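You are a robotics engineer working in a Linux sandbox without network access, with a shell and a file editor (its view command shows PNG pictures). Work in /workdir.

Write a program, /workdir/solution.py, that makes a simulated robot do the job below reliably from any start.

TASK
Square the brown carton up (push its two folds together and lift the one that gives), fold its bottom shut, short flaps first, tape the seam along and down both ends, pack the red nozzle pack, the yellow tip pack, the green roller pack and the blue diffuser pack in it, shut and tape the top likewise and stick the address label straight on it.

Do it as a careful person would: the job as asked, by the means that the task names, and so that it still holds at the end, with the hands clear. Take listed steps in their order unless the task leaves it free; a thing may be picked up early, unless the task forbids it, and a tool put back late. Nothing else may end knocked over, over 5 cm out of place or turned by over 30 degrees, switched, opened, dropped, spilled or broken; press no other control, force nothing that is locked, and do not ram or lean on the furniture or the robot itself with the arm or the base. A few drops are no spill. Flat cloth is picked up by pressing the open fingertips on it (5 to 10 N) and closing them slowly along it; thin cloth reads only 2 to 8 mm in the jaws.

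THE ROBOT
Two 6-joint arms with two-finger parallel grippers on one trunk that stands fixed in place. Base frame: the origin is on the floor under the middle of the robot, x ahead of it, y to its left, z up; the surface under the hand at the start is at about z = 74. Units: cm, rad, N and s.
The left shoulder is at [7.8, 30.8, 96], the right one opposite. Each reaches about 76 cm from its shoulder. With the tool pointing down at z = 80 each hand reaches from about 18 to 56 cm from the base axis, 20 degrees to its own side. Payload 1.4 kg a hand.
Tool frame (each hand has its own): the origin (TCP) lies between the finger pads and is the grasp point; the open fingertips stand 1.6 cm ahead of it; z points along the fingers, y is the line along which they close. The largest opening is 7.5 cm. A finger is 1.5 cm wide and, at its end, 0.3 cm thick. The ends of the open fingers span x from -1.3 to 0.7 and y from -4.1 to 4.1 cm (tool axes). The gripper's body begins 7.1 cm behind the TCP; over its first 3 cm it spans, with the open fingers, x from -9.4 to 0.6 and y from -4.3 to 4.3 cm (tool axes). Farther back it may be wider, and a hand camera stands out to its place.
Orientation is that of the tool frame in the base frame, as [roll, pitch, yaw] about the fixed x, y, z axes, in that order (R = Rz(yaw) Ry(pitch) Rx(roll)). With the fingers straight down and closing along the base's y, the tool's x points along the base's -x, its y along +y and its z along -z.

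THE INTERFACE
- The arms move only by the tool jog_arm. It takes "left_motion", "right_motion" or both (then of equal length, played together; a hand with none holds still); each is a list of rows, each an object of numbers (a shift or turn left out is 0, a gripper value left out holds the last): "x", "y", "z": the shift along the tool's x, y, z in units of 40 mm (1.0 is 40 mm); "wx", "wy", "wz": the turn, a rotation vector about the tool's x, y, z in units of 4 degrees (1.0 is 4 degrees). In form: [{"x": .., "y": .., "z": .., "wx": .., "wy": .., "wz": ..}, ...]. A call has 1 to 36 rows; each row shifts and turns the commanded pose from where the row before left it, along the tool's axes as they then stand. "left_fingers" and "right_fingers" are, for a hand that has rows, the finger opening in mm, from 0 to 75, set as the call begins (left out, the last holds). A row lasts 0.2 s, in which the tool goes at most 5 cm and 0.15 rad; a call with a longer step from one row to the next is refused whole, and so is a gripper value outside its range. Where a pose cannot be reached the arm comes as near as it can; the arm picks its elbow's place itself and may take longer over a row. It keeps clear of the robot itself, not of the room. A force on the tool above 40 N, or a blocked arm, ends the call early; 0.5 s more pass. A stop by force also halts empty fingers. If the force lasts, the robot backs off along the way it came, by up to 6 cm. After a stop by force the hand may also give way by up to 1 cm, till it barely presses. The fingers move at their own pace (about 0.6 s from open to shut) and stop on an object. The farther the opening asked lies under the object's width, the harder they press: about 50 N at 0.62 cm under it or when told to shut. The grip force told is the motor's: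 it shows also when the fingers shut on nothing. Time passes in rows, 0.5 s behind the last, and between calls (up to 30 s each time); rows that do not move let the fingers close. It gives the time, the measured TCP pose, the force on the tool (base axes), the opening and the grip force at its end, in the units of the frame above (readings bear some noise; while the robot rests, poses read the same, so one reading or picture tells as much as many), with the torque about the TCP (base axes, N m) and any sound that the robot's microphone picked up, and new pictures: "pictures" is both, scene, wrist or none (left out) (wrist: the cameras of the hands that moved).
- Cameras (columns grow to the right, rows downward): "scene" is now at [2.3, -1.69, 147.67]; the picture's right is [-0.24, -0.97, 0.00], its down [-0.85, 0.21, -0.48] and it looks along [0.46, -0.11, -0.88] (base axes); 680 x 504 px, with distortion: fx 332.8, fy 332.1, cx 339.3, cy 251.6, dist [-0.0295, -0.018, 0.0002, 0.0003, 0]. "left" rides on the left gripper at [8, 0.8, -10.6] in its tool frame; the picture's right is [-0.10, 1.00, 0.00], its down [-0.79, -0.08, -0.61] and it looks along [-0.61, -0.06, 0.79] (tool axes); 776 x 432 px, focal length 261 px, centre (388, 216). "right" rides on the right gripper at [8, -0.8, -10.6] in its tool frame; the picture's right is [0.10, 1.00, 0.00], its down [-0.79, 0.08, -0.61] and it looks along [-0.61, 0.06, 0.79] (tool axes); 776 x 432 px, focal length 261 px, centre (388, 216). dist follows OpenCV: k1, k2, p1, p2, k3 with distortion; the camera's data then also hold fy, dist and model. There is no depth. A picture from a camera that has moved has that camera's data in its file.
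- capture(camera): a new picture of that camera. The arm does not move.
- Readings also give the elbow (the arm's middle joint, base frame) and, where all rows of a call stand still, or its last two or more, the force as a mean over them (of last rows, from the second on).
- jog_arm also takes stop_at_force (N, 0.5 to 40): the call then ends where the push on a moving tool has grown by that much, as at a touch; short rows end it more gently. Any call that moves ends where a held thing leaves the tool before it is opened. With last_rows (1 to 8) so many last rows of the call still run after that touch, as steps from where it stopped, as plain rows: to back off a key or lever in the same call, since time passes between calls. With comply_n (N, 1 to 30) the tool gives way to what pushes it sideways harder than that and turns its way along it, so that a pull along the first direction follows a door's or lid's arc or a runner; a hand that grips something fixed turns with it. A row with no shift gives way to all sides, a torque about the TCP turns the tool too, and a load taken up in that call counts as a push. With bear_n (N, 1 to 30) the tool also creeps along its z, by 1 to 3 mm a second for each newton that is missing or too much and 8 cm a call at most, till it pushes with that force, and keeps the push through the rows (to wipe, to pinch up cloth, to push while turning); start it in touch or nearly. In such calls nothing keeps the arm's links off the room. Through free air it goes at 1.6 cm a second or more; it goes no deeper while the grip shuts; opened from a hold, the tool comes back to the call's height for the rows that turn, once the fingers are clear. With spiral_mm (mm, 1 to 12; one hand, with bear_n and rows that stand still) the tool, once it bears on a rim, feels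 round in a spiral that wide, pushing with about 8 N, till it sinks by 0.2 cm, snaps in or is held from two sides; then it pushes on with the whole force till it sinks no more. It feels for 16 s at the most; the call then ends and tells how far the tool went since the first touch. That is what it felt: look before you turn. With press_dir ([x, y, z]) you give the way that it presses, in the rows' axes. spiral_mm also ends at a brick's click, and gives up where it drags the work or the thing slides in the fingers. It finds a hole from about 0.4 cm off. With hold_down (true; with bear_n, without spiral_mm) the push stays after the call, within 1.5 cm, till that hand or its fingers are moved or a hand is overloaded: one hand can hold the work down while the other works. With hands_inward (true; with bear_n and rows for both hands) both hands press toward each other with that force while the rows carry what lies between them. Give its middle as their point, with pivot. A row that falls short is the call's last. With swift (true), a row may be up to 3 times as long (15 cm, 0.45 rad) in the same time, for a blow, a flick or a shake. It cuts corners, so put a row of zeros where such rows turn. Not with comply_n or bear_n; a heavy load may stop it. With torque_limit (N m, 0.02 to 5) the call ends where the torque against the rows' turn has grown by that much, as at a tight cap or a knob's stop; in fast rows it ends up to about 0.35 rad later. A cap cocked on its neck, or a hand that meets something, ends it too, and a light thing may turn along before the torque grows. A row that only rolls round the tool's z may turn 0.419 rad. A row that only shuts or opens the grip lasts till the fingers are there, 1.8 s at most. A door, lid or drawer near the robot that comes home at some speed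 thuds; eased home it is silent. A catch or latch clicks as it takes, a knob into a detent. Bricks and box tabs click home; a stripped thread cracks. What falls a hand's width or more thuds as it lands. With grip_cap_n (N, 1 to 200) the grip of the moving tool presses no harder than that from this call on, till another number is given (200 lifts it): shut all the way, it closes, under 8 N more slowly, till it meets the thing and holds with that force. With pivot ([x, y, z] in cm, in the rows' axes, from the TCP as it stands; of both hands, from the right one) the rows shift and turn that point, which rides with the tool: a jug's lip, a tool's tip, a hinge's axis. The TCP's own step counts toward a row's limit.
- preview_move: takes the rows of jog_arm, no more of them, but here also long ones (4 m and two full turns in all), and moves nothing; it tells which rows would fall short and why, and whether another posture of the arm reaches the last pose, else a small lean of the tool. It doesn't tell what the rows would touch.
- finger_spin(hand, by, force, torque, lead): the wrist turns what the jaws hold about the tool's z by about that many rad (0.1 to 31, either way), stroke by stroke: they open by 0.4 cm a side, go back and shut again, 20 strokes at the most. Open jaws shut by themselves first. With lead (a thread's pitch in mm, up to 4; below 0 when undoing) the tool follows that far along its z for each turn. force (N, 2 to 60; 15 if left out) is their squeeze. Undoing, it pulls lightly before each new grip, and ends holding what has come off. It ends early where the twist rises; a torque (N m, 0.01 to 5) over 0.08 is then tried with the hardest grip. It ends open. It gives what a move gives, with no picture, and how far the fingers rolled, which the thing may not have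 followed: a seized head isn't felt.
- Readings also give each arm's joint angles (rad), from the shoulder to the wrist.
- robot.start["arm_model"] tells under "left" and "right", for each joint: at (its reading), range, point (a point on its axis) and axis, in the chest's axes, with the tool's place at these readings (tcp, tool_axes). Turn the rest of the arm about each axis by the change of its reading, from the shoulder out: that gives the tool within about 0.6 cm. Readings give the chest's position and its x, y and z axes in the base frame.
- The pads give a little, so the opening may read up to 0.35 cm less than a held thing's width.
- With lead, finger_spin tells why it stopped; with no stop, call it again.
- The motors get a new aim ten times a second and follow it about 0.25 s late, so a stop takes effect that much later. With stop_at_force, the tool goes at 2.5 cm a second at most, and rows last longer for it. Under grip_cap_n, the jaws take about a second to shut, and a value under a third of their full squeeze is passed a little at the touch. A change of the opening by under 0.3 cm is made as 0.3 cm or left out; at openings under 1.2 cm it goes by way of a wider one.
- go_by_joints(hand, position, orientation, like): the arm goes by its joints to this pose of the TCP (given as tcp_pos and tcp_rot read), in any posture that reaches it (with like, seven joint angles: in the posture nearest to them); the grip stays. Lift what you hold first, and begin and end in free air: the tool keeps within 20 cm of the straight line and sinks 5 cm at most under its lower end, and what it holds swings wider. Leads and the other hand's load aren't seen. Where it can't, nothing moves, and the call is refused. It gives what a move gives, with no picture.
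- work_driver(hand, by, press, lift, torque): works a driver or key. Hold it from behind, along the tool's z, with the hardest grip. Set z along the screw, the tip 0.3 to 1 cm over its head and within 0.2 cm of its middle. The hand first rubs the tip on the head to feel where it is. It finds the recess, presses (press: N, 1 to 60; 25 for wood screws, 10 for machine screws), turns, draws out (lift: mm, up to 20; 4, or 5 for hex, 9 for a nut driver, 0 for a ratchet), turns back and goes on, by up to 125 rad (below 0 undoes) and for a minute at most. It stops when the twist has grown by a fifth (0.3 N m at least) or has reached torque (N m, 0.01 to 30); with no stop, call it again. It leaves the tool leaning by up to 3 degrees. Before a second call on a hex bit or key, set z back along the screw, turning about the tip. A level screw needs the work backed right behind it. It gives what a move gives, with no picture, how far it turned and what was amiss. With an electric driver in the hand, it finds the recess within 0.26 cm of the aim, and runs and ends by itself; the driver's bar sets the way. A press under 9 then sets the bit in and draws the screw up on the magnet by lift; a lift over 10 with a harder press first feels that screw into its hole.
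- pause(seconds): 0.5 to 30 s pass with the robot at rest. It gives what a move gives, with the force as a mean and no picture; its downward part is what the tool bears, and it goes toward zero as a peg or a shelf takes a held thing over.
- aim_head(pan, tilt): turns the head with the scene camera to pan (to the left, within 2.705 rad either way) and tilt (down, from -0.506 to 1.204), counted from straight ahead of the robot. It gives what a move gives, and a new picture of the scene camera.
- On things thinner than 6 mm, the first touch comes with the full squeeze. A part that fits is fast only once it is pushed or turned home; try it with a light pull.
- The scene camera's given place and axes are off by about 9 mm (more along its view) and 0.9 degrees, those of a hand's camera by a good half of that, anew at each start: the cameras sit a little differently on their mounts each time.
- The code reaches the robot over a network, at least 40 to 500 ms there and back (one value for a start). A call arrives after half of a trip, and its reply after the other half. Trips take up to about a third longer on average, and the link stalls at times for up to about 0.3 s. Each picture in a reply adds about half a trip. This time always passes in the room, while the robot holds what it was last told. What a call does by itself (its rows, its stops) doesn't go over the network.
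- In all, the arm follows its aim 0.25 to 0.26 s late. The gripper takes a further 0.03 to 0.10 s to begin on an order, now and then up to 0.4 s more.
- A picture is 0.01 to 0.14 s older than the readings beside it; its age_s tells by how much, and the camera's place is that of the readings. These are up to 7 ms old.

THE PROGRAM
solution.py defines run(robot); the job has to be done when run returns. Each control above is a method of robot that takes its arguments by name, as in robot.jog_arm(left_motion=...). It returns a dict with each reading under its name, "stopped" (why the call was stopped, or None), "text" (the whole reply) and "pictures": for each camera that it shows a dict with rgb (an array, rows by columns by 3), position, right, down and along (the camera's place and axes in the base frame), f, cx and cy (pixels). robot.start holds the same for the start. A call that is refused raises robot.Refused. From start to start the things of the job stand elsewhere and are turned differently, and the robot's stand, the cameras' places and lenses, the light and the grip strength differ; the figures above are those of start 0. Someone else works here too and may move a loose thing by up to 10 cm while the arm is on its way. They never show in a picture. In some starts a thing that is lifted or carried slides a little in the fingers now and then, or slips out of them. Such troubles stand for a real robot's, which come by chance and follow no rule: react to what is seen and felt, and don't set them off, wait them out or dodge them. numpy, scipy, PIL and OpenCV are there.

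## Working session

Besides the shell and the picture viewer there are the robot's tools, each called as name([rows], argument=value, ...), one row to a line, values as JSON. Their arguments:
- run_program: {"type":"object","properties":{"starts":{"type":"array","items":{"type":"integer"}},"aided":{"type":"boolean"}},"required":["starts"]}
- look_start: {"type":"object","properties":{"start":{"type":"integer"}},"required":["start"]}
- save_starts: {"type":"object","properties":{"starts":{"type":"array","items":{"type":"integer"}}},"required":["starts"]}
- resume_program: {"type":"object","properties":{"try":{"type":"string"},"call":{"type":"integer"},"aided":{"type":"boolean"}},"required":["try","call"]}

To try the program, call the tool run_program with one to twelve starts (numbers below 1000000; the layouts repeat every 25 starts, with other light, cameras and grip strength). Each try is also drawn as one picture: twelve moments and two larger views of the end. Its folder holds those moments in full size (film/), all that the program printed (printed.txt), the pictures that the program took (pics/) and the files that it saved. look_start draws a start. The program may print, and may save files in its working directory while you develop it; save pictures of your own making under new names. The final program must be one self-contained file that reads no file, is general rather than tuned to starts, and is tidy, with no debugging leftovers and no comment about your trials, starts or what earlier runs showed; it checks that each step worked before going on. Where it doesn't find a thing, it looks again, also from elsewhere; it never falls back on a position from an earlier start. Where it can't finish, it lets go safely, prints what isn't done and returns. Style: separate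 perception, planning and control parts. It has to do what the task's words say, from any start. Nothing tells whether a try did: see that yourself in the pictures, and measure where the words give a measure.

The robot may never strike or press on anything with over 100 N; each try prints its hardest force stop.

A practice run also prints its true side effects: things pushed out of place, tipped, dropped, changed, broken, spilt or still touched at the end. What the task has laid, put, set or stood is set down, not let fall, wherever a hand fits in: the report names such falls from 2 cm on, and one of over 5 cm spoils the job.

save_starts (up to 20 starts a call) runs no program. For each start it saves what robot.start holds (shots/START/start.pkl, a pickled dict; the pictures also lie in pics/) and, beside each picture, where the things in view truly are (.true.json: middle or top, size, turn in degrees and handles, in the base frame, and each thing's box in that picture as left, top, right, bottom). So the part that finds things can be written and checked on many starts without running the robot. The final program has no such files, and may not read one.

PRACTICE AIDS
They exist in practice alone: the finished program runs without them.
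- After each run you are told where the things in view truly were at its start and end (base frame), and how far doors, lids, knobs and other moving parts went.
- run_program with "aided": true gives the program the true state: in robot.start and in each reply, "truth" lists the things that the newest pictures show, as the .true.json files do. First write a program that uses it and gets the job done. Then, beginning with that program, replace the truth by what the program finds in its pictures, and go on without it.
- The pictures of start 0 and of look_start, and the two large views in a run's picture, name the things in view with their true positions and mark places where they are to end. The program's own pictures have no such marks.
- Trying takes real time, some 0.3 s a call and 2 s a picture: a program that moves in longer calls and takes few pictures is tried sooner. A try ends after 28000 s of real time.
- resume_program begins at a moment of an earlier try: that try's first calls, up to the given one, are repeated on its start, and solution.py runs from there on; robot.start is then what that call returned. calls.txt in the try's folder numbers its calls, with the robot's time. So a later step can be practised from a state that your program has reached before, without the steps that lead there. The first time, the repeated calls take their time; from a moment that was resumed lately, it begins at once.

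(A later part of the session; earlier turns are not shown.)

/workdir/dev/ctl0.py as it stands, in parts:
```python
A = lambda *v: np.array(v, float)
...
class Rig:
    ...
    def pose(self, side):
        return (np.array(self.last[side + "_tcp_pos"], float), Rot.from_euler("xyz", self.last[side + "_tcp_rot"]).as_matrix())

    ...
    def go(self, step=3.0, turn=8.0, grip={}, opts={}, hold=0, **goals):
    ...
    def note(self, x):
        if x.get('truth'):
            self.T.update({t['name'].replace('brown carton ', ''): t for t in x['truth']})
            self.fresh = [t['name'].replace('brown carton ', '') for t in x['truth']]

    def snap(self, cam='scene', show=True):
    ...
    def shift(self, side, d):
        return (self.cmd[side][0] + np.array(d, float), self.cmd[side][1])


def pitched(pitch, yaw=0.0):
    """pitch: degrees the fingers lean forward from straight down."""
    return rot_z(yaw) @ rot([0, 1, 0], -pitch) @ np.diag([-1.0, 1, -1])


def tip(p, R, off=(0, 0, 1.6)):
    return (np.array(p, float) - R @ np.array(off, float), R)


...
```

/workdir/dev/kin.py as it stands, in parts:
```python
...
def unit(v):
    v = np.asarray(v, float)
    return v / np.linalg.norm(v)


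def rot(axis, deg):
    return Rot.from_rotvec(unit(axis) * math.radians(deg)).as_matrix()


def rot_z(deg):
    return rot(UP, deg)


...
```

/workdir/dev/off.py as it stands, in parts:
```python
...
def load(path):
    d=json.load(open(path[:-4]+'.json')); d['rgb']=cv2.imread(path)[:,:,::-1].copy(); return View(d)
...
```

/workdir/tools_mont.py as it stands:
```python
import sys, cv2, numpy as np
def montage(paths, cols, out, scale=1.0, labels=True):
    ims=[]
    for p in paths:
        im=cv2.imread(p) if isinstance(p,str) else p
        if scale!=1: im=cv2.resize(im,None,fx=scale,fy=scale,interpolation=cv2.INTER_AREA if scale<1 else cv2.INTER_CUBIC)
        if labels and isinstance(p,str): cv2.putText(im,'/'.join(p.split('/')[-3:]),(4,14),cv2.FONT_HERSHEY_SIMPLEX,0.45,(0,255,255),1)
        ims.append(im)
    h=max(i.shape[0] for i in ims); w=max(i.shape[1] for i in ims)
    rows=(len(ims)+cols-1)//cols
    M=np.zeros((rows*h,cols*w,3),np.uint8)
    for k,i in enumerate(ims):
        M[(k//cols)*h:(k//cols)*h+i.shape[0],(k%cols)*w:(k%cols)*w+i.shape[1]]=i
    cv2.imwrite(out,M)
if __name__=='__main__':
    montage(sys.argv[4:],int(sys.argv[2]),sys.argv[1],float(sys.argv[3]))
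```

```bash
cd /workdir; cat dev/e3.py; cat sc.py stack.py mk.sh; ls runs/011*/ runs/011*/pics; cat runs/011*/printed.txt
```

```text
def run(robot):
    r = Rig(robot)
    G0=A(43.9,-53.6,76.9); Rg=rot_z(10)
    P=G0+Rg@A(-5.8,-1.75,-0.8)
    Rt=pitched(-12,180)
    R1=rot_z(28)@Rt
    r.cmd['right']=(P+A(0,0,15),R1)
    m=rot_z(100)@A(1,0,0); c=A(44,-18,75.3)
    def gp(s,z,lam,F=0,T=0):
        R=gun_R(m,lam); o=c+m*s+UP*(z+1.2); pose=(o+R@A(-19.95,3.3,-0.8),rot(m,-5)@R@Rt)
        if pose[1][2,2]>(R@Rt)[2,2]: pose=(pose[0],rot(m,5)@R@Rt)
        r.want=pose
        return loaded('right',pose,[(o+R@A(-12,4,0),A(0,0,-5.0)),(o-UP*1.2,UP*F-m*T)])
    def rep():
        p,R=r.pose('right'); g=r.T['red tape gun']
        print('     want err',(p-r.want[0]).round(2),np.degrees(Rot.from_matrix(R@r.want[1].T).as_rotvec()).round(1),g['centre'],g['yaw'],g['tilt'],g['handles'])
    RL=pitched(48,-80)
    r.go(right=jpath('right',r.cmd['right'],gp(-10,8,10)),left=tip(A(44,1,85),RL),step=2,turn=5); r.snap(); rep()
    r.go(left=tip(A(44,1,72),RL),step=1.5, opts=dict(pictures='wrist'))
    for F,lam in ((6,10),(14,10),(8,-25),(8,35)):
        r.quiet=True
        r.go(right=gp(-10,2,lam),step=1.5)
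        r.go(right=gp(-10,0,lam,F),step=1); r.snap('left',False); rep()
        r.quiet=False
        r.go(right=gp(-4,0,lam,F,0),step=0.7); r.snap('left',False)
        r.go(right=gp(-3,4,lam,0,0),step=0.7); r.snap('left',False); rep()
        if np.linalg.norm(r.pose('right')[0]-r.want[0])>1.5: break
    r.snap()
#!/usr/bin/env python3
# usage: sc.py run cam cols scale x0,y0,x1,y1 [indices...]
import sys,glob,cv2
from tools_mont import montage
d=glob.glob('/workdir/runs/%03d_*'%int(sys.argv[1]))[0]
fs=sorted(glob.glob(d+'/pics/*_%s.png'%sys.argv[2])) if sys.argv[2]!='film' else sorted(glob.glob(d+'/film/*.png'))
if len(sys.argv)>6: fs=[fs[int(i)] for i in sys.argv[6:]]
ims=[]
for f in fs:
    im=cv2.imread(f)
    if sys.argv[2] in('left','right'): im=cv2.rotate(im,cv2.ROTATE_180)
    if sys.argv[5]!='-':
        x0,y0,x1,y1=map(int,sys.argv[5].split(',')); im=im[y0:y1,x0:x1]
    k=float(sys.argv[4]); im=cv2.resize(im,None,fx=k,fy=k,interpolation=cv2.INTER_CUBIC if k>1 else cv2.INTER_AREA)
    cv2.putText(im,f.split('/')[-1][:-4],(4,14),cv2.FONT_HERSHEY_SIMPLEX,0.45,(0,255,255),1); ims.append(im)
montage(ims,int(sys.argv[3]),'/workdir/v/m.png')
#!/usr/bin/env python3
import sys,subprocess,cv2,numpy as np
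ims=[]
for a in sys.argv[1:]:
    subprocess.run('/workdir/sc.py '+a,shell=True); ims.append(cv2.imread('/workdir/v/m.png'))
w=max(i.shape[1] for i in ims)
cv2.imwrite('/workdir/v/m.png',np.vstack([np.pad(i,((0,0),(0,w-i.shape[1]),(0,0))) for i in ims]))
cd /workdir; cat dev/kin.py dev/cam.py dev/ctl0.py "$@" > solution.py
runs/011_start4/:
calls.txt
film
film.png
log.pkl
pics
printed.txt
solution.py

runs/011_start4/pics:
006_right.json
006_right.png
011_scene.json
011_scene.png
012_left.json
012_left.png
016_left.json
016_left.png
018_left.json
018_left.png
021_left.json
021_left.png
025_left.json
025_left.png
027_left.json
027_left.png
030_left.json
030_left.png
034_left.json
034_left.png
036_left.json
036_left.png
039_left.json
039_left.png
042_left.json
042_left.png
045_left.json
045_left.png
047_left.json
047_left.png
048_scene.json
048_scene.png
#2 r [ 47.6 -27.5 109.4] e [-1.02  0.04 -4.19] [0.5 8.1 0. ] F [-0.9, -0.6, -6.5] g 2.18  
#2 l [43.8  2.2 86.1] e [0.08 0.06 0.16] [ 0.  -0.4  0.3] F [-1.9, 0.0, 0.7] g 7.51  
   #3 ([41.4, -6.8, 74.2], -93.0, 0) {'lw': 2.0, 'ltf': 0.0, 'ftf': 0.0, 'lbof': 0.0, 'fbof': 0.0, 'baw': 178.0, 'batf': 0.0}
     want err [ 0.12 -0.    0.5 ] [ 0.2 -1.1  0.1] [46.6, -30.3, 99.8] -74.0 91 [[45.8, -27.0, 108.7]]
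#4 l [43.8  2.2 73.1] e [ 2.42 -1.56  4.35] [-4.3 -5.  -0.2] F [-2.6, 2.8, 14.2] g 7.51  
     want err [-0.18  0.17 -0.2 ] [0.3 0.3 0.2] [46.4, -30.1, 91.3] -79.0 90 [[45.8, -26.9, 100.2]]
#8 r [ 45.1 -21.8  95.9] e [ 0.27 -0.14  0.71] [ 0.2 -1.8 -0.3] F [-0.2, -1.1, 0.8] g 2.18  
#10 r [ 46.5 -20.4 105.1] e [-1.24 -0.21 -4.21] [-1.4  7.6  0.3] F [-1.7, -0.8, -5.8] g 2.18  
     want err [0.03 0.01 0.19] [ 0.5 -0.8  0. ] [45.4, -23.3, 95.4] -76.0 90 [[44.6, -20.0, 104.3]]
     want err [-0.34  0.05 -0.45] [0.5 0.8 0.3] [46.4, -30.1, 91.2] -78.0 90 [[45.7, -26.9, 100.1]]
#15 r [ 41.5 -22.6  89.6] e [3.75 0.29 6.62] [  1.5 -15.2  -0.7] F [-0.2, -2.2, 8.4] g 2.18  
#17 r [ 46.5 -20.4 105.1] e [-1.23 -0.23 -4.07] [-1.5  7.4  0.2] F [0.7, -0.2, -3.4] g 2.18  
     want err [ 0.04 -0.01  0.33] [ 0.4 -1.  -0. ] [45.4, -23.3, 95.6] -75.0 91 [[44.6, -20.1, 104.5]]
     want err [-0.09 -0.35  0.01] [-1.5 -0.4 -0.2] [47.8, -38.7, 87.4] 99.0 90 [[48.1, -40.8, 96.7]]
#22 r [ 47.2 -33.7  92. ] e [0.47 0.15 1.3 ] [ 2.9 -2.   0.1] F [1.3, -1.6, 4.8] g 2.18  
#24 r [ 48.4 -32.  100.7] e [-1.07 -0.02 -3.43] [ 0.9  6.3 -0.4] F [-0.6, 0.9, -5.4] g 2.18  
     want err [0.05 0.   0.1 ] [ 0.3 -0.7  0.3] [46.6, -31.3, 91.3] 99.0 90 [[46.9, -33.7, 100.6]]
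     want err [-0.09  0.06 -0.01] [ 1.3 -0.   0. ] [45.7, -23.6, 91.0] -77.0 89 [[44.2, -17.1, 97.7]]
#29 r [ 43.4 -13.1  93.2] e [ 0.37 -0.57  1.36] [-1.4 -2.8 -0.6] F [-0.3, -1.6, 2.7] g 2.18  
#31 r [ 44.6 -12.1 101.8] e [-0.87 -0.13 -3.13] [-1.7  4.8  0.9] F [0.8, -0.4, -5.2] g 2.18  
     want err [-0.09 -0.   -0.02] [ 0.2 -0.4 -0. ] [44.5, -16.9, 94.8] -77.0 89 [[42.9, -10.3, 101.4]]
   #33 ([42.1, -8.0, 74.2], -95.0, 0) {'lw': 2.0, 'ltf': 0.2, 'ftf': 0.1, 'lbof': 0.0, 'fbof': 0.0, 'baw': 178.0, 'batf': 0.4}
```

```bash
cd /workdir; ./sc.py 11 left 3 0.8 150,0,700,330
```

```text
(no output)
```

View /workdir/v/m.png

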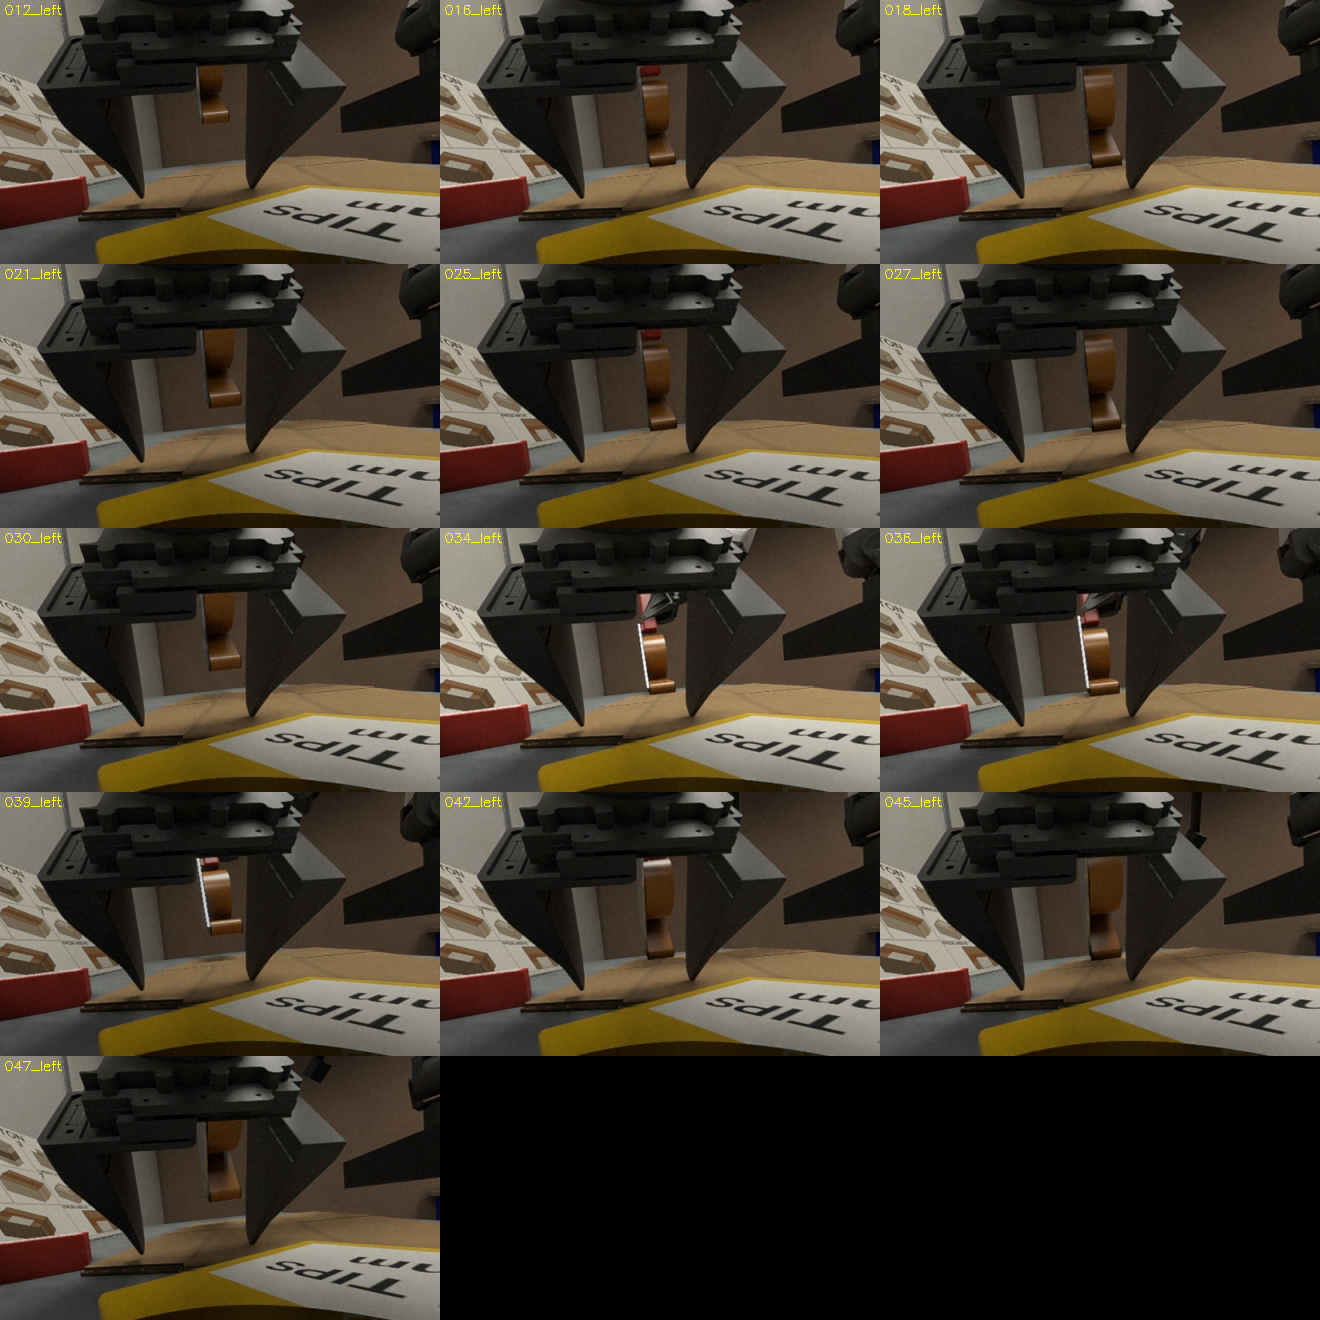

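View /workdir/start0/pics/000_scene.png

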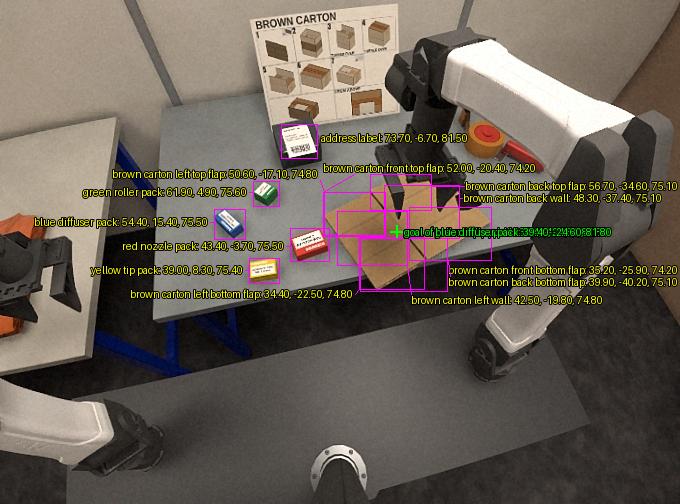

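```bash
cd /workdir; sed -n '/^def run/,$p' runs/006_start4/solution.py; cat runs/006_start4/printed.txt | cut -c1-220; tail -5 runs/006_start4/calls.txt | cut -c1-200; sed -n '/^def run/,$p' runs/008_start4/solution.py; cat runs/008_start4/printed.txt | cut -c1-220
```

```text
def run(robot):
    r = Rig(robot)
    r.note(robot.start)
    c = r.T['brown carton']; C0=A(*c['centre']); C0[2]=74; Rc=rot_z(c['yaw']+90)
    W=lambda x,y,z: C0+Rc@A(x,y,z)
    RL=Rc@rot([1,0,0],-35)@pitched(10,0); RR=Rc@rot([1,0,0],10)@pitched(10,0)
    r.go(left=tip(W(0,13,8),RL), right=tip(W(0,-28,8),RR), grip=dict(left=0,right=0))
    r.go(left=tip(W(0,13,-0.5),RL), right=tip(W(0,-28,-0.8),RR), step=1.5)
    zl=-0.5+r.pose('left')[0][2]-r.cmd['left'][0][2]+0.15; zr=-0.8+r.pose('right')[0][2]-r.cmd['right'][0][2]+0.15
    r.go(left=tip(W(0,13,zl),RL), right=tip(W(0,-28,zr),RR), step=1.5)
    r.go(left=tip(W(0,11,zl),RL), right=tip(W(0,-26.3,zr),RR), step=1.0)
    r.go(left=tip(W(0,10.5,zl),RL), right=tip(W(0,-25.3,zr),RR), step=1.0)
    r.go(left=tip(W(0,10.5,zl-1),RL),step=1.0)
    r.snap()
    for y,z in ((-24.3,0.2),(-23.3,0.3),(-22.8,1.5),(-22.3,3),(-21.5,5)):
        r.go(right=tip(W(0,y,z),RR), step=0.5)
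        r.snap()
    for th in (30,45,60,75,90):
        t=math.radians(th)
        r.go(right=tip(W(0,-11-15*math.cos(t)+2,15*math.sin(t)-1.5),RR), step=1.0)
        r.snap()
    r.go(right=r.shift('right',(0,-8,4)),step=1.0)
    r.snap()
    r.last=robot.pause(seconds=10)
    r.snap()
#1 l [41.9  7.1 83.3] e [-0.17  0.04  0.09] [ 0.1 -0.2 -0.2] F [-0.5, 0.2, 0.7] g 0.0  
#1 r [ 39.6 -35.   83.6] e [-0.21  0.03  0.09] [-0.1  0.3 -0.2] F [-1.3, 1.0, 0.0] g 0.0  
#2 l [41.9  7.1 74.8] e [ 0.06 -0.17  1.49] [-1.3  0.  -0.3] F [-3.1, 2.5, 7.2] g 0.0  
#2 r [ 39.6 -35.   74.8] e [0.15 0.01 0.78] [-0.  -0.1 -0. ] F [-4.2, 0.5, 6.9] g 0.0  
#3 l [41.9  7.1 76.4] e [-0.   -0.09  0.02] [-0.9  0.1 -0.1] F [3.0, -0.7, -0.7] g 0.0  
#3 r [ 39.6 -35.   75.7] e [ 0.12  0.03 -0.07] [-0.  -0.1 -0. ] F [-1.0, 0.2, -0.2] g 0.0  
#4 l [41.7  5.1 76.4] e [-0.05 -0.03  0.22] [-0.2 -0.  -0.2] F [-1.2, 1.2, 0.2] g 0.0  
#4 r [ 39.7 -33.3  75.7] e [ 0.11 -0.38 -0.07] [-0.8 -0.  -0.1] F [1.2, -1.9, -0.4] g 0.0  
#5 l [41.7  4.6 76.4] e [0.04 0.19 0.19] [-0.1 -0.   0.1] F [-1.0, 1.3, 1.3] g 0.0  
#5 r [ 39.8 -32.3  75.7] e [ 0.06 -0.67 -0.07] [-1.2  0.  -0.3] F [-0.9, -1.5, 1.4] g 0.0  
#6 l [41.7  4.6 75.4] e [0.03 0.18 1.06] [-0.2  0.1  0.1] F [-2.6, 3.1, 7.0] g 0.0  
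   #7 ([41.4, -6.8, 74.2], -93.0, 0) {'lw': 2.0, 'baw': 178.0, 'ltf': 0.0, 'lbof': 0.0, 'babof': 0.0, 'batf': 0.0, 'ftf': 0.0, 'fbof': 0.0}
#8 r [ 39.8 -31.3  75.8] e [ 0.03 -1.59 -0.11] [-3.1  0.2 -0.5] F [1.4, -4.5, 1.7] g 0.0  
   #9 ([41.4, -6.8, 74.2], -93.0, 0) {'lw': 2.0, 'baw': 178.0, 'ltf': 0.0, 'lbof': 0.0, 'babof': 0.0, 'batf': 0.0, 'ftf': 0.0, 'fbof': 0.0}
#10 r [ 39.9 -30.3  75.9] e [ 0.02 -2.46 -0.21] [-5.   0.2 -0.6] F [-1.2, -5.4, 1.6] g 0.0  
   #11 ([41.5, -6.8, 74.2], -93.0, 0) {'lw': 2.0, 'baw': 178.0, 'ltf': 0.0, 'lbof': 0.0, 'babof': 0.0, 'batf': 0.0, 'ftf': 0.0, 'fbof': 0.0}
#12 r [ 39.9 -29.8  77.1] e [ 0.1  -2.75 -0.37] [-5.8 -0.1 -0.8] F [-0.5, -5.8, -2.8] g 0.0  
   #13 ([41.6, -6.6, 74.5], -93.0, 2) {'lw': 2.0, 'baw': 178.0, 'ltf': 0.0, 'lbof': 0.0, 'babof': 0.0, 'batf': 0.0, 'ftf': 0.0, 'fbof': 0.0}
#14 r [ 39.9 -29.3  78.6] e [ 0.02 -3.03 -0.45] [-6.5 -0.1 -0.8] F [-0.2, -6.8, 0.0] g 0.0  
   #15 ([41.6, -6.5, 74.9], -93.0, 4) {'lw': 2.0, 'baw': 178.0, 'ltf': 0.0, 'lbof': 0.0, 'babof': 0.0, 'batf': 0.0, 'ftf': 0.0, 'fbof': 0.0}
#16 r [ 40.  -28.5  80.6] e [ 0.08 -3.51 -0.34] [-7.8 -0.  -1.1] F [4.0, -7.2, -1.7] g 0.0  
   #17 ([41.6, -6.4, 75.5], -93.0, 7) {'lw': 2.0, 'baw': 178.0, 'ltf': 0.0, 'lbof': 0.0, 'babof': 0.0, 'batf': 0.0, 'ftf': 0.0, 'fbof': 0.0}
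#18 r [ 40.  -29.   81.6] e [ 0.06 -2.92 -0.38] [-7.2  0.1 -1. ] F [-2.4, -5.1, -0.7] g 0.0  
   #19 ([41.6, -6.3, 75.8], -93.0, 9) {'lw': 2.0, 'baw': 178.0, 'ltf': 0.0, 'lbof': 0.0, 'babof': 0.0, 'batf': 0.0, 'ftf': 0.0, 'fbof': 0.0}
#20 r [ 40.1 -26.6  84.7] e [ 0.05 -4.42 -0.12] [-9.7 -0.3 -1.5] F [-0.7, -9.7, 0.1] g 0.0  
   #21 ([41.6, -6.1, 76.8], -93.0, 14) {'lw': 2.0, 'baw': 178.0, 'ltf': 0.0, 'lbof': 0.0, 'babof': 0.0, 'ftf': 0.0, 'batf': 0.0, 'fbof': 0.0}
#22 r [ 40.2 -23.5  87. ] e [ 0.18 -6.27  0.16] [-13.8  -0.4  -2.2] F [-1.6, -14.5, 3.2] g 0.0  
   #23 ([41.7, -5.6, 77.6], -93.0, 18) {'lw': 2.0, 'ltf': 0.0, 'baw': 178.0, 'lbof': 0.0, 'babof': 0.0, 'ftf': 0.0, 'batf': 0.0, 'fbof': 0.0}
#24 r [ 40.4 -19.9  88.5] e [ 0.05 -8.88  0.6 ] [-19.9  -0.4  -2.7] F [-1.1, -20.4, 5.1] g 0.0  
   #25 ([41.7, -5.4, 78.2], -93.0, 21) {'lw': 2.0, 'ltf': 0.0, 'baw': 178.0, 'lbof': 0.0, 'ftf': 0.0, 'babof': 0.0, 'batf': 0.0, 'fbof': 0.0}
#26 r [ 40.6 -16.   89.1] e [-0.28 -4.13  0.69] [-11.4  -0.8   0. ] F [-1.6, -1.3, 1.5] g 0.0  
   #27 ([41.4, -6.3, 74.3], -94.0, 1) {'lw': 88.8, 'ltf': 0.0, 'lbof': 0.0, 'rbof': -0.0, 'baw': 91.2, 'babof': -0.0, 'batf': -0.0, 'ftf': 1.1, 'fbof': 0.3}
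#28 r [ 40.6 -24.   93.1] e [-0.16 -0.03 -0.32] [-0.4  0.7 -0.1] F [4.0, 0.8, -1.3] g 0.0  
   #29 ([41.5, -6.7, 74.2], -94.0, 0) {'lw': 32.6, 'baw': 147.4, 'ltf': 0.0, 'lbof': 0.0, 'batf': -0.0, 'babof': -0.0, 'ftf': 1.0, 'fbof': 0.3, 'rbof': -0.0}
   #30 ([41.5, -6.7, 74.2], -94.0, 0) {'lw': 32.6, 'baw': 147.4, 'ltf': 0.0, 'lbof': 0.0, 'batf': -0.0, 'babof': -0.0, 'ftf': 1.0, 'fbof': 0.3, 'rbof': -0.0}
27 23.2 s capture
28 25.6 s jog_arm
29 25.7 s capture
30 36.4 s pause
31 36.5 s capture
def run(robot):
    r = Rig(robot)
    C0=A(41.4,-6.8,74); Rc=rot_z(-3)
    W=lambda x,y,z: C0+Rc@A(x,y,z)
    RL=Rc@rot([1,0,0],-35)@pitched(10,0); RR=Rc@rot([1,0,0],10)@pitched(10,0)
    r.cmd['left']=tip(W(0,10.5,0.14),RL); r.cmd['right']=tip(W(0,-9,13.5),RR)
    r.go(right=r.shift('right',(0,-4,0)),step=1.0); r.snap()
    RL=Rc@rot([1,0,0],-60)@pitched(10,0)
    r.go(left=tip(W(0,11.3,1.5),RL),step=1.0); r.snap()
    RR=Rc@rot([1,0,0],50)@pitched(10,0)
    def arc(th): 
        t=math.radians(th); return tip(W(0,-11.5-12.5*math.cos(t),12.5*math.sin(t)+0.5),RR)
    r.go(right=arc(75),step=1.0); r.snap()
    for th in (100,112,124,136):
        r.go(right=[arc(a) for a in range(80,th+1,4)], step=1.0)
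        r.snap()
        r.go(right=[arc(a) for a in range(th,55,-4)], step=1.0)
        r.snap()
#1 r [ 40.6 -20.   89.1] e [-0.15 -0.27 -0.22] [-1.   0.6 -0.1] F [4.6, 0.0, -0.1] g 0.0  
   #2 ([41.5, -6.3, 74.3], -94.0, 0) {'lw': 81.0, 'rw': 81.0, 'ltf': 0.0, 'lbof': 0.0, 'rbof': -0.0, 'rtf': -0.0, 'baw': 99.0, 'babof': -0.0, 'batf': -0.0}
#3 l [41.8  5.9 76.3] e [0.18 0.12 1.22] [-0.5  1.2  0.4] F [0.0, 2.0, 4.0] g 0.0  
   #4 ([41.5, -6.8, 74.9], -94.0, 4) {'lw': 86.5, 'rw': 86.5, 'ltf': 0.0, 'rbof': -0.0, 'rtf': -0.0, 'lbof': 0.0, 'baw': 93.5, 'babof': -0.0, 'batf': -0.0}
#5 r [ 40.3 -22.7  87.6] e [ 0.05 -0.29 -0.13] [-0.9 -0.2 -0.3] F [-2.5, 1.1, 0.5] g 0.0  
   #6 ([40.9, -6.8, 74.9], -91.0, 4) {'lw': 76.9, 'ltf': 0.0, 'rbof': -0.0, 'rtf': -0.0, 'baw': 103.1, 'lbof': 0.0, 'ftf': 1.1, 'babof': -0.0, 'batf': 0.0}
#7 r [ 40.6 -17.3  87.8] e [ 0.19 -0.53 -0.21] [-0.7 -0.1 -0.7] F [3.7, -3.5, -0.8] g 0.0  
   #8 ([39.6, -5.8, 79.9], -99.0, 24) {'rw': 56.9, 'rtf': -0.0, 'lw': 56.9, 'ltf': 0.0, 'lbof': 0.0, 'rbof': -0.0, 'baw': 123.1, 'batf': -0.0, 'ftf': 1.1}
#9 r [ 40.1 -26.5  85.9] e [-0.12 -0.04 -0.14] [-0.6  0.1  0.1] F [-2.3, 0.3, 0.5] g 0.0  
   #10 ([39.5, -6.6, 76.3], -99.0, 8) {'lw': 43.2, 'ltf': 0.0, 'batf': 0.0, 'baw': 136.8, 'lbof': 0.0, 'rbof': -0.0, 'ftf': 1.1, 'fbof': 0.9, 'babof': -0.0}
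#11 r [ 40.7 -14.8  87.1] e [ 0.7  -1.1   0.24] [-1.  -0.9 -1.5] F [1.6, -5.3, 2.3] g 0.0  
   #12 ([39.7, -5.1, 80.9], -100.0, 31) {'rw': 42.0, 'lw': 42.0, 'rtf': -0.0, 'ltf': 0.0, 'baw': 138.0, 'batf': 0.0, 'lbof': 0.0, 'ftf': 1.0, 'rbof': -0.0}
#13 r [ 40.1 -26.5  85.9] e [-0.05 -0.06 -0.1 ] [-0.6  0.   0.1] F [-0.5, 0.3, -0.6] g 0.0  
   #14 ([39.2, -6.4, 76.5], -101.0, 9) {'lw': 40.9, 'batf': 0.0, 'ltf': 0.0, 'baw': 139.1, 'lbof': 0.0, 'ftf': 1.0, 'rbof': -0.0, 'fbof': 1.3, 'babof': 0.0}
#15 r [ 40.8 -12.5  85.9] e [ 0.05 -0.31 -0.27] [-1.4  0.1 -0.4] F [-0.1, -0.5, -0.3] g 0.0  
   #16 ([39.2, -4.5, 81.6], -103.0, 35) {'lw': 37.5, 'ltf': 0.0, 'rw': 37.5, 'ftf': 0.9, 'rtf': 0.8, 'baw': 142.5, 'batf': 0.0, 'lbof': 0.0, 'fbof': 1.3}
#17 r [ 40.1 -26.5  85.9] e [-0.11 -0.11 -0.14] [-0.7  0.1 -0. ] F [-1.8, 1.2, -0.5] g 0.0  
   #18 ([39.4, -5.7, 75.3], -96.0, 6) {'lw': 41.3, 'ltf': 0.0, 'baw': 138.7, 'batf': 0.0, 'lbof': 0.0, 'rbof': -0.0, 'ftf': 0.9, 'babof': 0.0, 'fbof': 1.2}
#19 r [ 40.9 -10.5  84.2] e [ 0.21 -0.26  0.2 ] [ 0.  -0.3 -0.1] F [-0.2, 0.1, 0.6] g 0.0  
   #20 ([39.8, -3.9, 81.1], -96.0, 40) {'lw': 34.5, 'ltf': 0.0, 'ftf': 0.9, 'rw': 34.5, 'baw': 145.5, 'lbof': 0.0, 'rtf': 1.1, 'batf': 0.0, 'fbof': 1.1}
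#21 r [ 40.1 -26.5  85.9] e [-0.06 -0.1  -0.24] [-0.6  0.1  0.1] F [-1.6, 0.4, -0.6] g 0.0  
   #22 ([40.0, -5.7, 75.3], -94.0, 6) {'lw': 41.3, 'ltf': 0.0, 'baw': 138.7, 'rbof': -0.0, 'lbof': 0.0, 'batf': 0.0, 'ftf': 0.9, 'babof': 0.0, 'fbof': 1.1}
```

```bash
cd /workdir; python3 -c "
import json
t=json.load(open('shots/4/pics/000_scene.true.json'))
for x in (t if isinstance(t,list) else t['things']): print(x)
" | cut -c1-330; ls runs/006_start4/film; cp runs/006_start4/film.png v/m.png
```

```text
{'name': 'brown carton', 'centre': [41.4, -6.8, 74.2], 'size': [22.0, 10.1, 0.4], 'yaw': -93.0, 'tilt': 0, 'foot_top_z': [74.0, 74.3]}
{'name': 'red nozzle pack', 'centre': [61.3, -0.6, 75.5], 'size': [8.0, 5.4, 3.0], 'yaw': 33.0, 'tilt': 0, 'foot_top_z': [74.0, 77.0], 'box': [338, 182, 373, 219]}
{'name': 'brown carton inside', 'top': [36.9, -6.6, 81.8], 'size': [20.8, 13.8], 'yaw': -93.0}
{'name': 'yellow tip pack', 'centre': [41.9, 13.9, 75.4], 'size': [6.2, 4.2, 2.8], 'yaw': -52.0, 'tilt': 0, 'foot_top_z': [74.0, 76.8], 'box': [273, 250, 307, 282]}
{'name': 'green roller pack', 'centre': [30.9, 11.7, 75.6], 'size': [4.6, 4.6, 3.2], 'yaw': 7.0, 'tilt': 0, 'foot_top_z': [74.0, 77.2], 'box': [283, 298, 306, 326]}
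{'name': 'blue diffuser pack', 'centre': [47.0, 24.9, 75.5], 'size': [7.2, 3.6, 3.0], 'yaw': -159.0, 'tilt': 0, 'foot_top_z': [74.0, 77.0], 'box': [237, 241, 257, 262]}
{'name': 'address label', 'centre': [59.0, 13.0, 81.5], 'size': [7.6, 11.4, 0.0], 'yaw': -90.0, 'tilt': 0, 'foot_top_z': [81.4, 81.6], 'box': [283, 171, 317, 210]}
{'name': 'brown carton back bottom flap', 'centre': [31.8, -21.4, 75.1], 'handles': [[28.7, -24.8, 75.1]], 'moves': 'turns', 'axis': [-0.05, -1.0, 0.0], 'pivot': [35.7, -21.5, 75.1], 'now': 0.0, 'shut_open': [90.0, 0.0], 'box': [400, 293, 505, 336]}
{'name': 'brown carton front bottom flap', 'centre': [32.5, -6.4, 74.2], 'handles': [[29.7, -2.7, 74.2]], 'moves': 'turns', 'axis': [0.05, 1.0, 0.0], 'pivot': [36.3, -6.6, 74.2], 'now': 0.0, 'shut_open': [90.0, 0.0], 'box': [329, 295, 430, 332]}
{'name': 'brown carton left bottom flap', 'centre': [33.1, -2.9, 74.8], 'handles': [[30.0, -5.2, 74.9]], 'moves': 'turns', 'axis': [-0.05, -1.0, 0.03], 'pivot': [36.9, -3.1, 74.8], 'now': 0.0, 'shut_open': [90.0, 0.0], 'box': [329, 287, 397, 326]}
{'name': 'brown carton back wall', 'centre': [40.7, -21.8, 75.1], 'moves': 'turns', 'axis': [-1.0, 0.05, 0.0], 'pivot': [40.2, -32.8, 74.9], 'now': 178.0, 'shut_open': [90.0, 0.0], 'box': [398, 253, 501, 302]}
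{'name': 'brown carton left wall', 'centre': [41.6, -3.3, 74.8], 'moves': 'turns', 'axis': [-1.0, 0.05, 0.0], 'pivot': [41.2, -10.8, 74.9], 'now': 2.0, 'shut_open': [90.0, 0.0], 'box': [330, 251, 399, 293]}
{'name': 'brown carton back top flap', 'centre': [49.6, -22.2, 75.1], 'handles': [[52.6, -22.3, 75.1]], 'moves': 'turns', 'axis': [0.05, 1.0, 0.0], 'pivot': [45.8, -22.0, 75.1], 'now': 0.0, 'shut_open': [90.0, 0.0], 'box': [400, 229, 494, 261]}
{'name': 'brown carton front top flap', 'centre': [50.3, -7.2, 74.2], 'handles': [[53.2, -7.3, 74.2]], 'moves': 'turns', 'axis': [-0.05, -1.0, 0.0], 'pivot': [46.5, -7.0, 74.2], 'now': 0.0, 'shut_open': [90.0, 0.0], 'box': [339, 224, 400, 253]}
{'name': 'brown carton left top flap', 'centre': [50.0, -3.7, 74.8], 'handles': [[53.0, -3.8, 74.8]], 'moves': 'turns', 'axis': [0.05, 1.0, -0.03], 'pivot': [46.2, -3.5, 74.8], 'now': 0.0, 'shut_open': [90.0, 0.0], 'box': [336, 225, 398, 255]}
{'name': 'label feeder', 'centre': [61.6, 13.0, 77.7], 'size': [12.0, 11.8, 7.5], 'yaw': -90.0, 'tilt': 0, 'foot_top_z': [74.0, 81.5], 'box': [274, 163, 327, 218]}
00_0s.png
01_5s.png
02_10s.png
03_11s.png
04_14s.png
05_16s.png
06_19s.png
07_20s.png
08_23s.png
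09_26s.png
10_36s.png
11_37s.png
```

View /workdir/runs/006_start4/film.png

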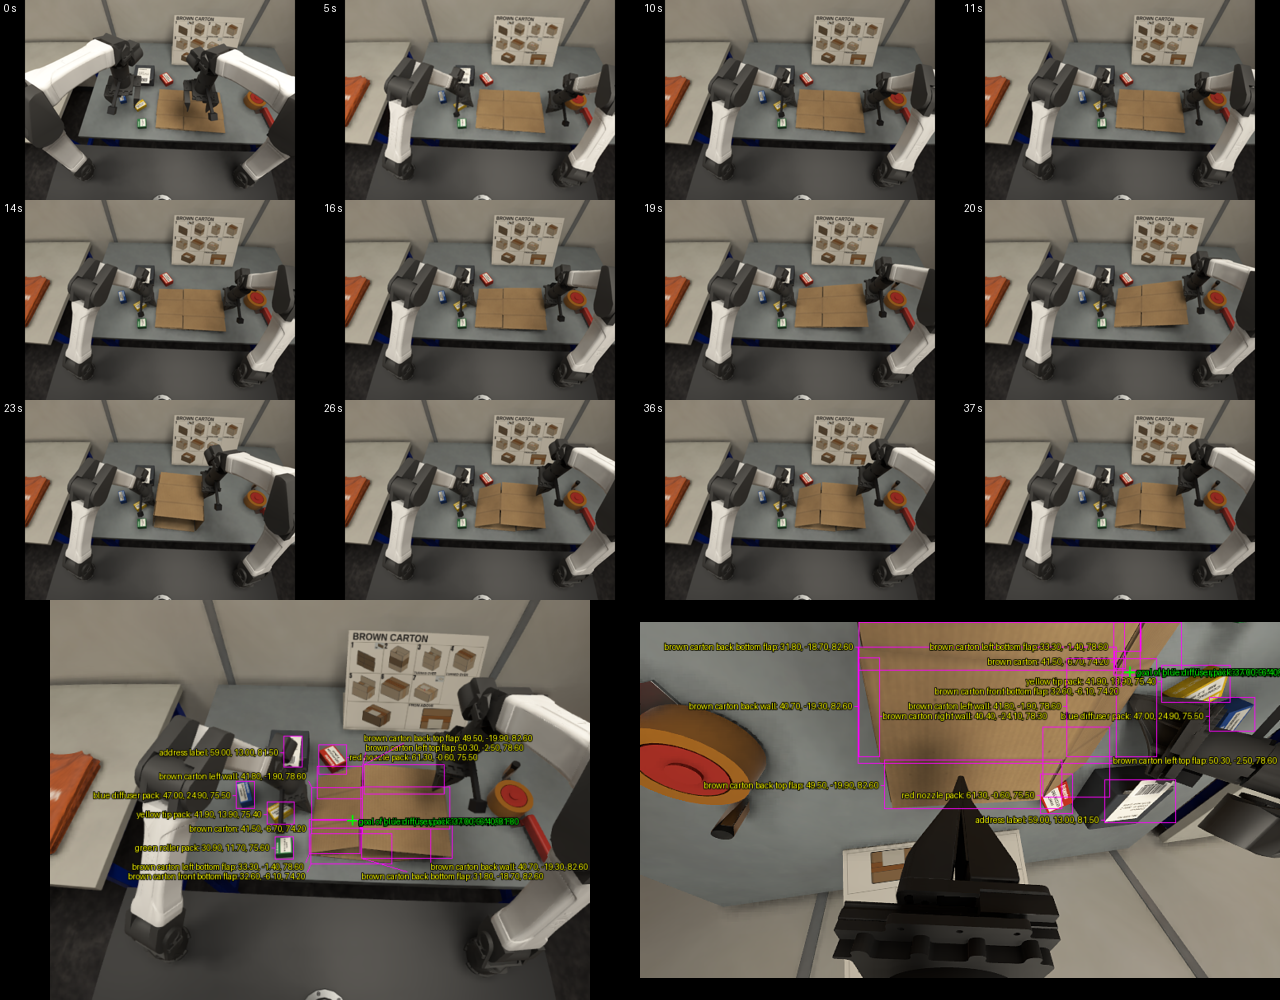

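```bash
cd /workdir; cat > dev/e4.py <<'E'
def run(robot):
    r = Rig(robot)
    r.note(robot.start)
    c = r.T['brown carton']; C0=A(*c['centre']); C0[2]=74; Rc=rot_z(c['yaw']+90)
    W=lambda x,y,z: C0+Rc@A(x,y,z)
    RL=Rc@rot([1,0,0],-40)@pitched(10,0); RRf=lambda rho: Rc@rot([1,0,0],-rho)@pitched(10,0)
    RR=RRf(5)
    r.quiet=True
    r.go(left=tip(W(0,13,8),RL), right=tip(W(0,-28.5,8),RR), grip=dict(left=0,right=0))
    r.go(left=tip(W(0,13,-0.5),RL), right=tip(W(0,-28.5,-0.8),RR), step=1.5)
    zl=-0.5+r.pose('left')[0][2]-r.cmd['left'][0][2]+0.1; zr=-0.8+r.pose('right')[0][2]-r.cmd['right'][0][2]+0.15
    r.go(left=tip(W(0,13,zl),RL), right=tip(W(0,-28.5,zr),RR), step=1.5)
    r.go(left=tip(W(0,11,zl),RL), right=tip(W(0,-26.5,zr),RR), step=1.0)
    r.quiet=False
    r.go(left=tip(W(0,10.5,zl),RL), right=tip(W(0,-25.5,zr),RR), step=1.0)
    r.go(left=tip(W(0,10.5,zl-1),RL),step=1.0)
    for y,z in ((-24,0.3),(-23,0.8),(-22,1.5),(-21,2.5)):
        r.go(right=tip(W(0,y,zr+z),RR), step=0.5)
        r.snap()
    def arc(th,into=0.0,down=0.0):
        t=math.radians(th); rho=5+30*max(0,th-40)/100; a=math.radians(17+rho)
        C=A(0,-11-15.2*math.cos(t),15.2*math.sin(t)+0.4); d=unit(A(0,11,0)-C)
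        p=C+d*into-A(0,-math.cos(t),math.sin(t))*down-A(0,0.3,0)-1.1*A(0,math.sin(a),math.cos(a))
        return tip(W(*p),RRf(rho))
    for th in (45,60,75):
        r.go(right=arc(th,1.5), step=1.0); r.snap()
    r.go(left=tip(W(0,17,8),RL), right=arc(80,1,0.7), step=1.0); r.snap()
    r.go(left=tip(W(-10,25,20),RL))
    for th in (100,120,140):
        r.go(right=[arc(a,0,1.2) for a in range(th-16,th+1,4)], step=1.0); r.snap()
    r.go(right=[arc(a,0,0.0) for a in range(136,80,-4)], step=1.0); r.snap()
    r.go(right=r.shift('right',(0,-10,4)),step=1.0)
    r.snap()
E
./mk.sh dev/e4.py
```

```text
(no output)
```

run_program(starts=[4], aided=true)

```text
start 4: the program ran to its end; ended at 39 s after 33 calls; force stops 1, the hardest at 40 N; side effects: none; picture: runs/012_start4/film.png
truly, at the start (base frame, cm): brown carton middle [41.4, -6.8, 74.2], turned -93.0 degrees; red nozzle pack middle [61.3, -0.6, 75.5], turned 33.0 degrees; brown carton inside top [36.9, -6.6, 81.8], turned -93.0 degrees; yellow tip pack middle [41.9, 13.9, 75.4], turned -52.0 degrees; green roller pack middle [30.9, 11.7, 75.6], turned 7.0 degrees; blue diffuser pack middle [47.0, 24.9, 75.5], turned -159.0 degrees; address label middle [59.0, 13.0, 81.5], turned -90.0 degrees; brown carton back bottom flap middle [31.8, -21.4, 75.1], turned to 0.0 degrees (shut 90.0, open 0.0); brown carton front bottom flap middle [32.5, -6.4, 74.2], turned to 0.0 degrees (shut 90.0, open 0.0); brown carton left bottom flap middle [33.1, -2.9, 74.8], turned to 0.0 degrees (shut 90.0, open 0.0); brown carton back wall middle [40.7, -21.8, 75.1], turned to 178.0 degrees (shut 90.0, open 0.0); brown carton left wall middle [41.6, -3.3, 74.8], turned to 2.0 degrees (shut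 90.0, open 0.0); brown carton back top flap middle [49.6, -22.2, 75.1], turned to 0.0 degrees (shut 90.0, open 0.0); brown carton front top flap middle [50.3, -7.2, 74.2], turned to 0.0 degrees (shut 90.0, open 0.0); brown carton left top flap middle [50.0, -3.7, 74.8], turned to 0.0 degrees (shut 90.0, open 0.0); label feeder middle [61.6, 13.0, 77.7], turned -90.0 degrees
truly, at the end (base frame, cm): brown carton middle [37.0, 3.5, 76.5], turned -82.0 degrees; red nozzle pack middle [61.3, -0.6, 75.5], turned 33.0 degrees; brown carton inside top [32.7, 2.1, 84.1], turned -82.0 degrees; yellow tip pack middle [41.7, 16.2, 75.4], turned -55.0 degrees; green roller pack middle [30.9, 13.9, 75.6], turned -1.0 degrees; blue diffuser pack middle [47.0, 24.9, 75.5], turned -159.0 degrees; address label middle [59.0, 13.0, 81.5], turned -90.0 degrees; brown carton left wall middle [36.6, 6.9, 77.5], turned to 2.0 degrees (shut 90.0, open 0.0); brown carton left bottom flap middle [28.2, 5.8, 77.4], turned to 0.6 degrees (shut 90.0, open 0.0); brown carton left top flap middle [45.0, 8.1, 77.5], turned to 0.3 degrees (shut 90.0, open 0.0); brown carton front bottom flap middle [28.2, 2.4, 76.4], turned to -0.5 degrees (shut 90.0, open 0.0); brown carton front top flap middle [45.8, 4.7, 76.5], turned to 0.0 degrees (shut 90.0, open 0.0); brown carton back wall middle [39.0, -11.3, 75.7], turned to 178.0 degrees (shut 90.0, open 0.0); brown carton back bottom flap middle [30.2, -12.5, 75.8], turned to -0.0 degrees (shut 90.0, open 0.0); red tape gun middle [43.9, -53.6, 76.9], turned 10.0 degrees; brown carton back top flap middle [47.8, -10.2, 75.7], turned to 0.2 degrees (shut 90.0, open 0.0)
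truly, parts that move: brown carton back bottom flap turns from 90 (shut) to 0 (open) degrees: 0 at the start, 0 to 0 on the way, -0 at the end; brown carton front bottom flap turns from 90 (shut) to 0 (open) degrees: 0 at the start, -0.5 to 0 on the way, -0.5 at the end; brown carton left bottom flap turns from 90 (shut) to 0 (open) degrees: 0 at the start, 0 to 0.6 on the way, 0.6 at the end; brown carton back wall turns from 90 (shut) to 0 (open) degrees: 178 at the start, 177.9 to 178 on the way, 178 at the end; brown carton left wall turns from 90 (shut) to 0 (open) degrees: 2 at the start, 2 to 2.1 on the way, 2 at the end; brown carton back top flap turns from 90 (shut) to 0 (open) degrees: 0 at the start, 0 to 0.2 on the way, 0.2 at the end; brown carton front top flap turns from 90 (shut) to 0 (open) degrees: 0 at the start, 0 to 0 on the way, 0 at the end; brown carton left top flap turns from 90 (shut) to 0 (open) degrees: 0 at the start, 0 to 0.3 on the way, 0.3 at the end
.0, 'lbof': 0.0, 'ltf': 0.0, 'batf': 0.0, 'babof': 0.0, 'fbof': 0.0, 'ftf': 0.0}
#15 r [ 40.  -27.6  85.2] e [-0.35 -1.98  0.28] [-3.8  0.9 -0.4] F [-0.6, -3.7, -1.2] g 0.0  
   #16 ([41.5, -4.8, 77.1], -94.0, 15) {'lw': 2.0, 'baw': 178.0, 'lbof': 0.0, 'ltf': 0.0, 'batf': 0.0, 'babof': 0.0, 'fbof': 0.0, 'ftf': 0.0}
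#17 r [ 40.2 -24.5  87.5] e [-0.62 -3.74  1.21] [-7.8  1.2 -0.7] F [-4.8, -8.8, 1.4] g 0.0  
   #18 ([41.4, -4.4, 78.0], -95.0, 21) {'lw': 2.0, 'baw': 178.0, 'lbof': 0.0, 'ltf': 0.0, 'batf': 0.0, 'babof': 0.0, 'fbof': 0.0, 'ftf': 0.0}
#19 r [ 40.4 -20.9  88.9] e [-1.09 -5.77  2.64] [-12.8   2.   -0.3] F [-3.1, -12.9, 4.8] g 0.0  
   #20 ([41.2, -4.0, 78.9], -95.0, 25) {'lw': 2.0, 'baw': 178.0, 'ltf': 0.0, 'lbof': 0.0, 'batf': 0.0, 'babof': 0.0, 'ftf': 0.0, 'fbof': 0.0}
#21 l [42.1 11.2 83.2] e [-0.2   2.13 -2.05] [6.  0.9 2. ] F [-1.3, 4.9, -1.9] g 0.0  
#21 r [ 40.4 -19.9  88.7] e [-0.73 -2.94  1.05] [-6.2  1.4  0.1] F [-1.9, -6.1, 1.3] g 0.0  
   #22 ([40.5, 2.0, 81.5], -92.0, 15) {'lw': 2.1, 'ltf': 0.0, 'baw': 177.9, 'lbof': 0.2, 'ftf': 0.0, 'batf': 0.0, 'babof': 0.0, 'fbof': 0.0}
#23 l [32.5 19.7 95.2] e [ 0.07 -0.21 -0.18] [ 1.3 -0.3  0.4] F [2.9, -0.4, 0.2] g 0.0  
#24 r [ 40.7 -15.7  88.8] e [-0.05 -0.16  0.47] [ 0.4 -0.2  0.1] F [-2.4, -2.8, -1.0] g 0.0  
   #25 ([37.0, 3.5, 76.5], -82.0, 6) {'baw': 178.0, 'batf': 0.2, 'babof': -0.0, 'lw': 2.0, 'lbof': 0.6, 'ltf': 0.3, 'ftf': 0.0, 'fbof': -0.5}
#26 r [ 40.9 -11.1  87.1] e [-0.12 -0.18  0.47] [ 0.2  0.  -0.2] F [-3.6, -3.5, 0.1] g 0.0  
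   #27 ([37.0, 3.5, 76.5], -82.0, 6) {'baw': 178.0, 'batf': 0.2, 'babof': -0.0, 'ftf': 0.0, 'lw': 2.0, 'fbof': -0.5, 'lbof': 0.6, 'ltf': 0.3}
!! unreachable right 4 5 -0.07 [0.72 1.18 0.68 1.61 2.12 0.81]
#28 r [41.1 -7.3 84. ] e [-0.08 -0.95  1.19] [ 1.7 -0.5 -0.1] F [-1.8, -1.7, -0.4] g 0.0  
   #29 ([37.0, 3.5, 76.5], -82.0, 6) {'baw': 178.0, 'batf': 0.2, 'babof': -0.0, 'ftf': 0.0, 'lw': 2.0, 'ltf': 0.3, 'fbof': -0.5, 'lbof': 0.6}
!! unreachable right 1 28 -0.11 [0.72 1.15 0.65 1.64 2.11 0.8 ]
#30 r [ 40.4 -19.8  90.1] e [-0.04 -1.08  0.66] [ 1.2 -0.1  0. ] F [2.5, 1.0, -0.3] g 0.0  
   #31 ([37.0, 3.5, 76.5], -82.0, 6) {'baw': 178.0, 'babof': -0.0, 'batf': 0.2, 'lw': 2.0, 'lbof': 0.6, 'ltf': 0.3, 'fbof': -0.5, 'ftf': 0.0}
#32 r [ 40.4 -29.8  94.1] e [-0.09 -1.17  0.19] [ 1.2 -0.   0. ] F [2.4, 0.7, -0.2] g 0.0  
   #33 ([37.0, 3.5, 76.5], -82.0, 6) {'lw': 2.0, 'lbof': 0.6, 'ltf': 0.3, 'fbof': -0.5, 'ftf': 0.0, 'baw': 178.0, 'babof': -0.0, 'batf': 0.2}
```

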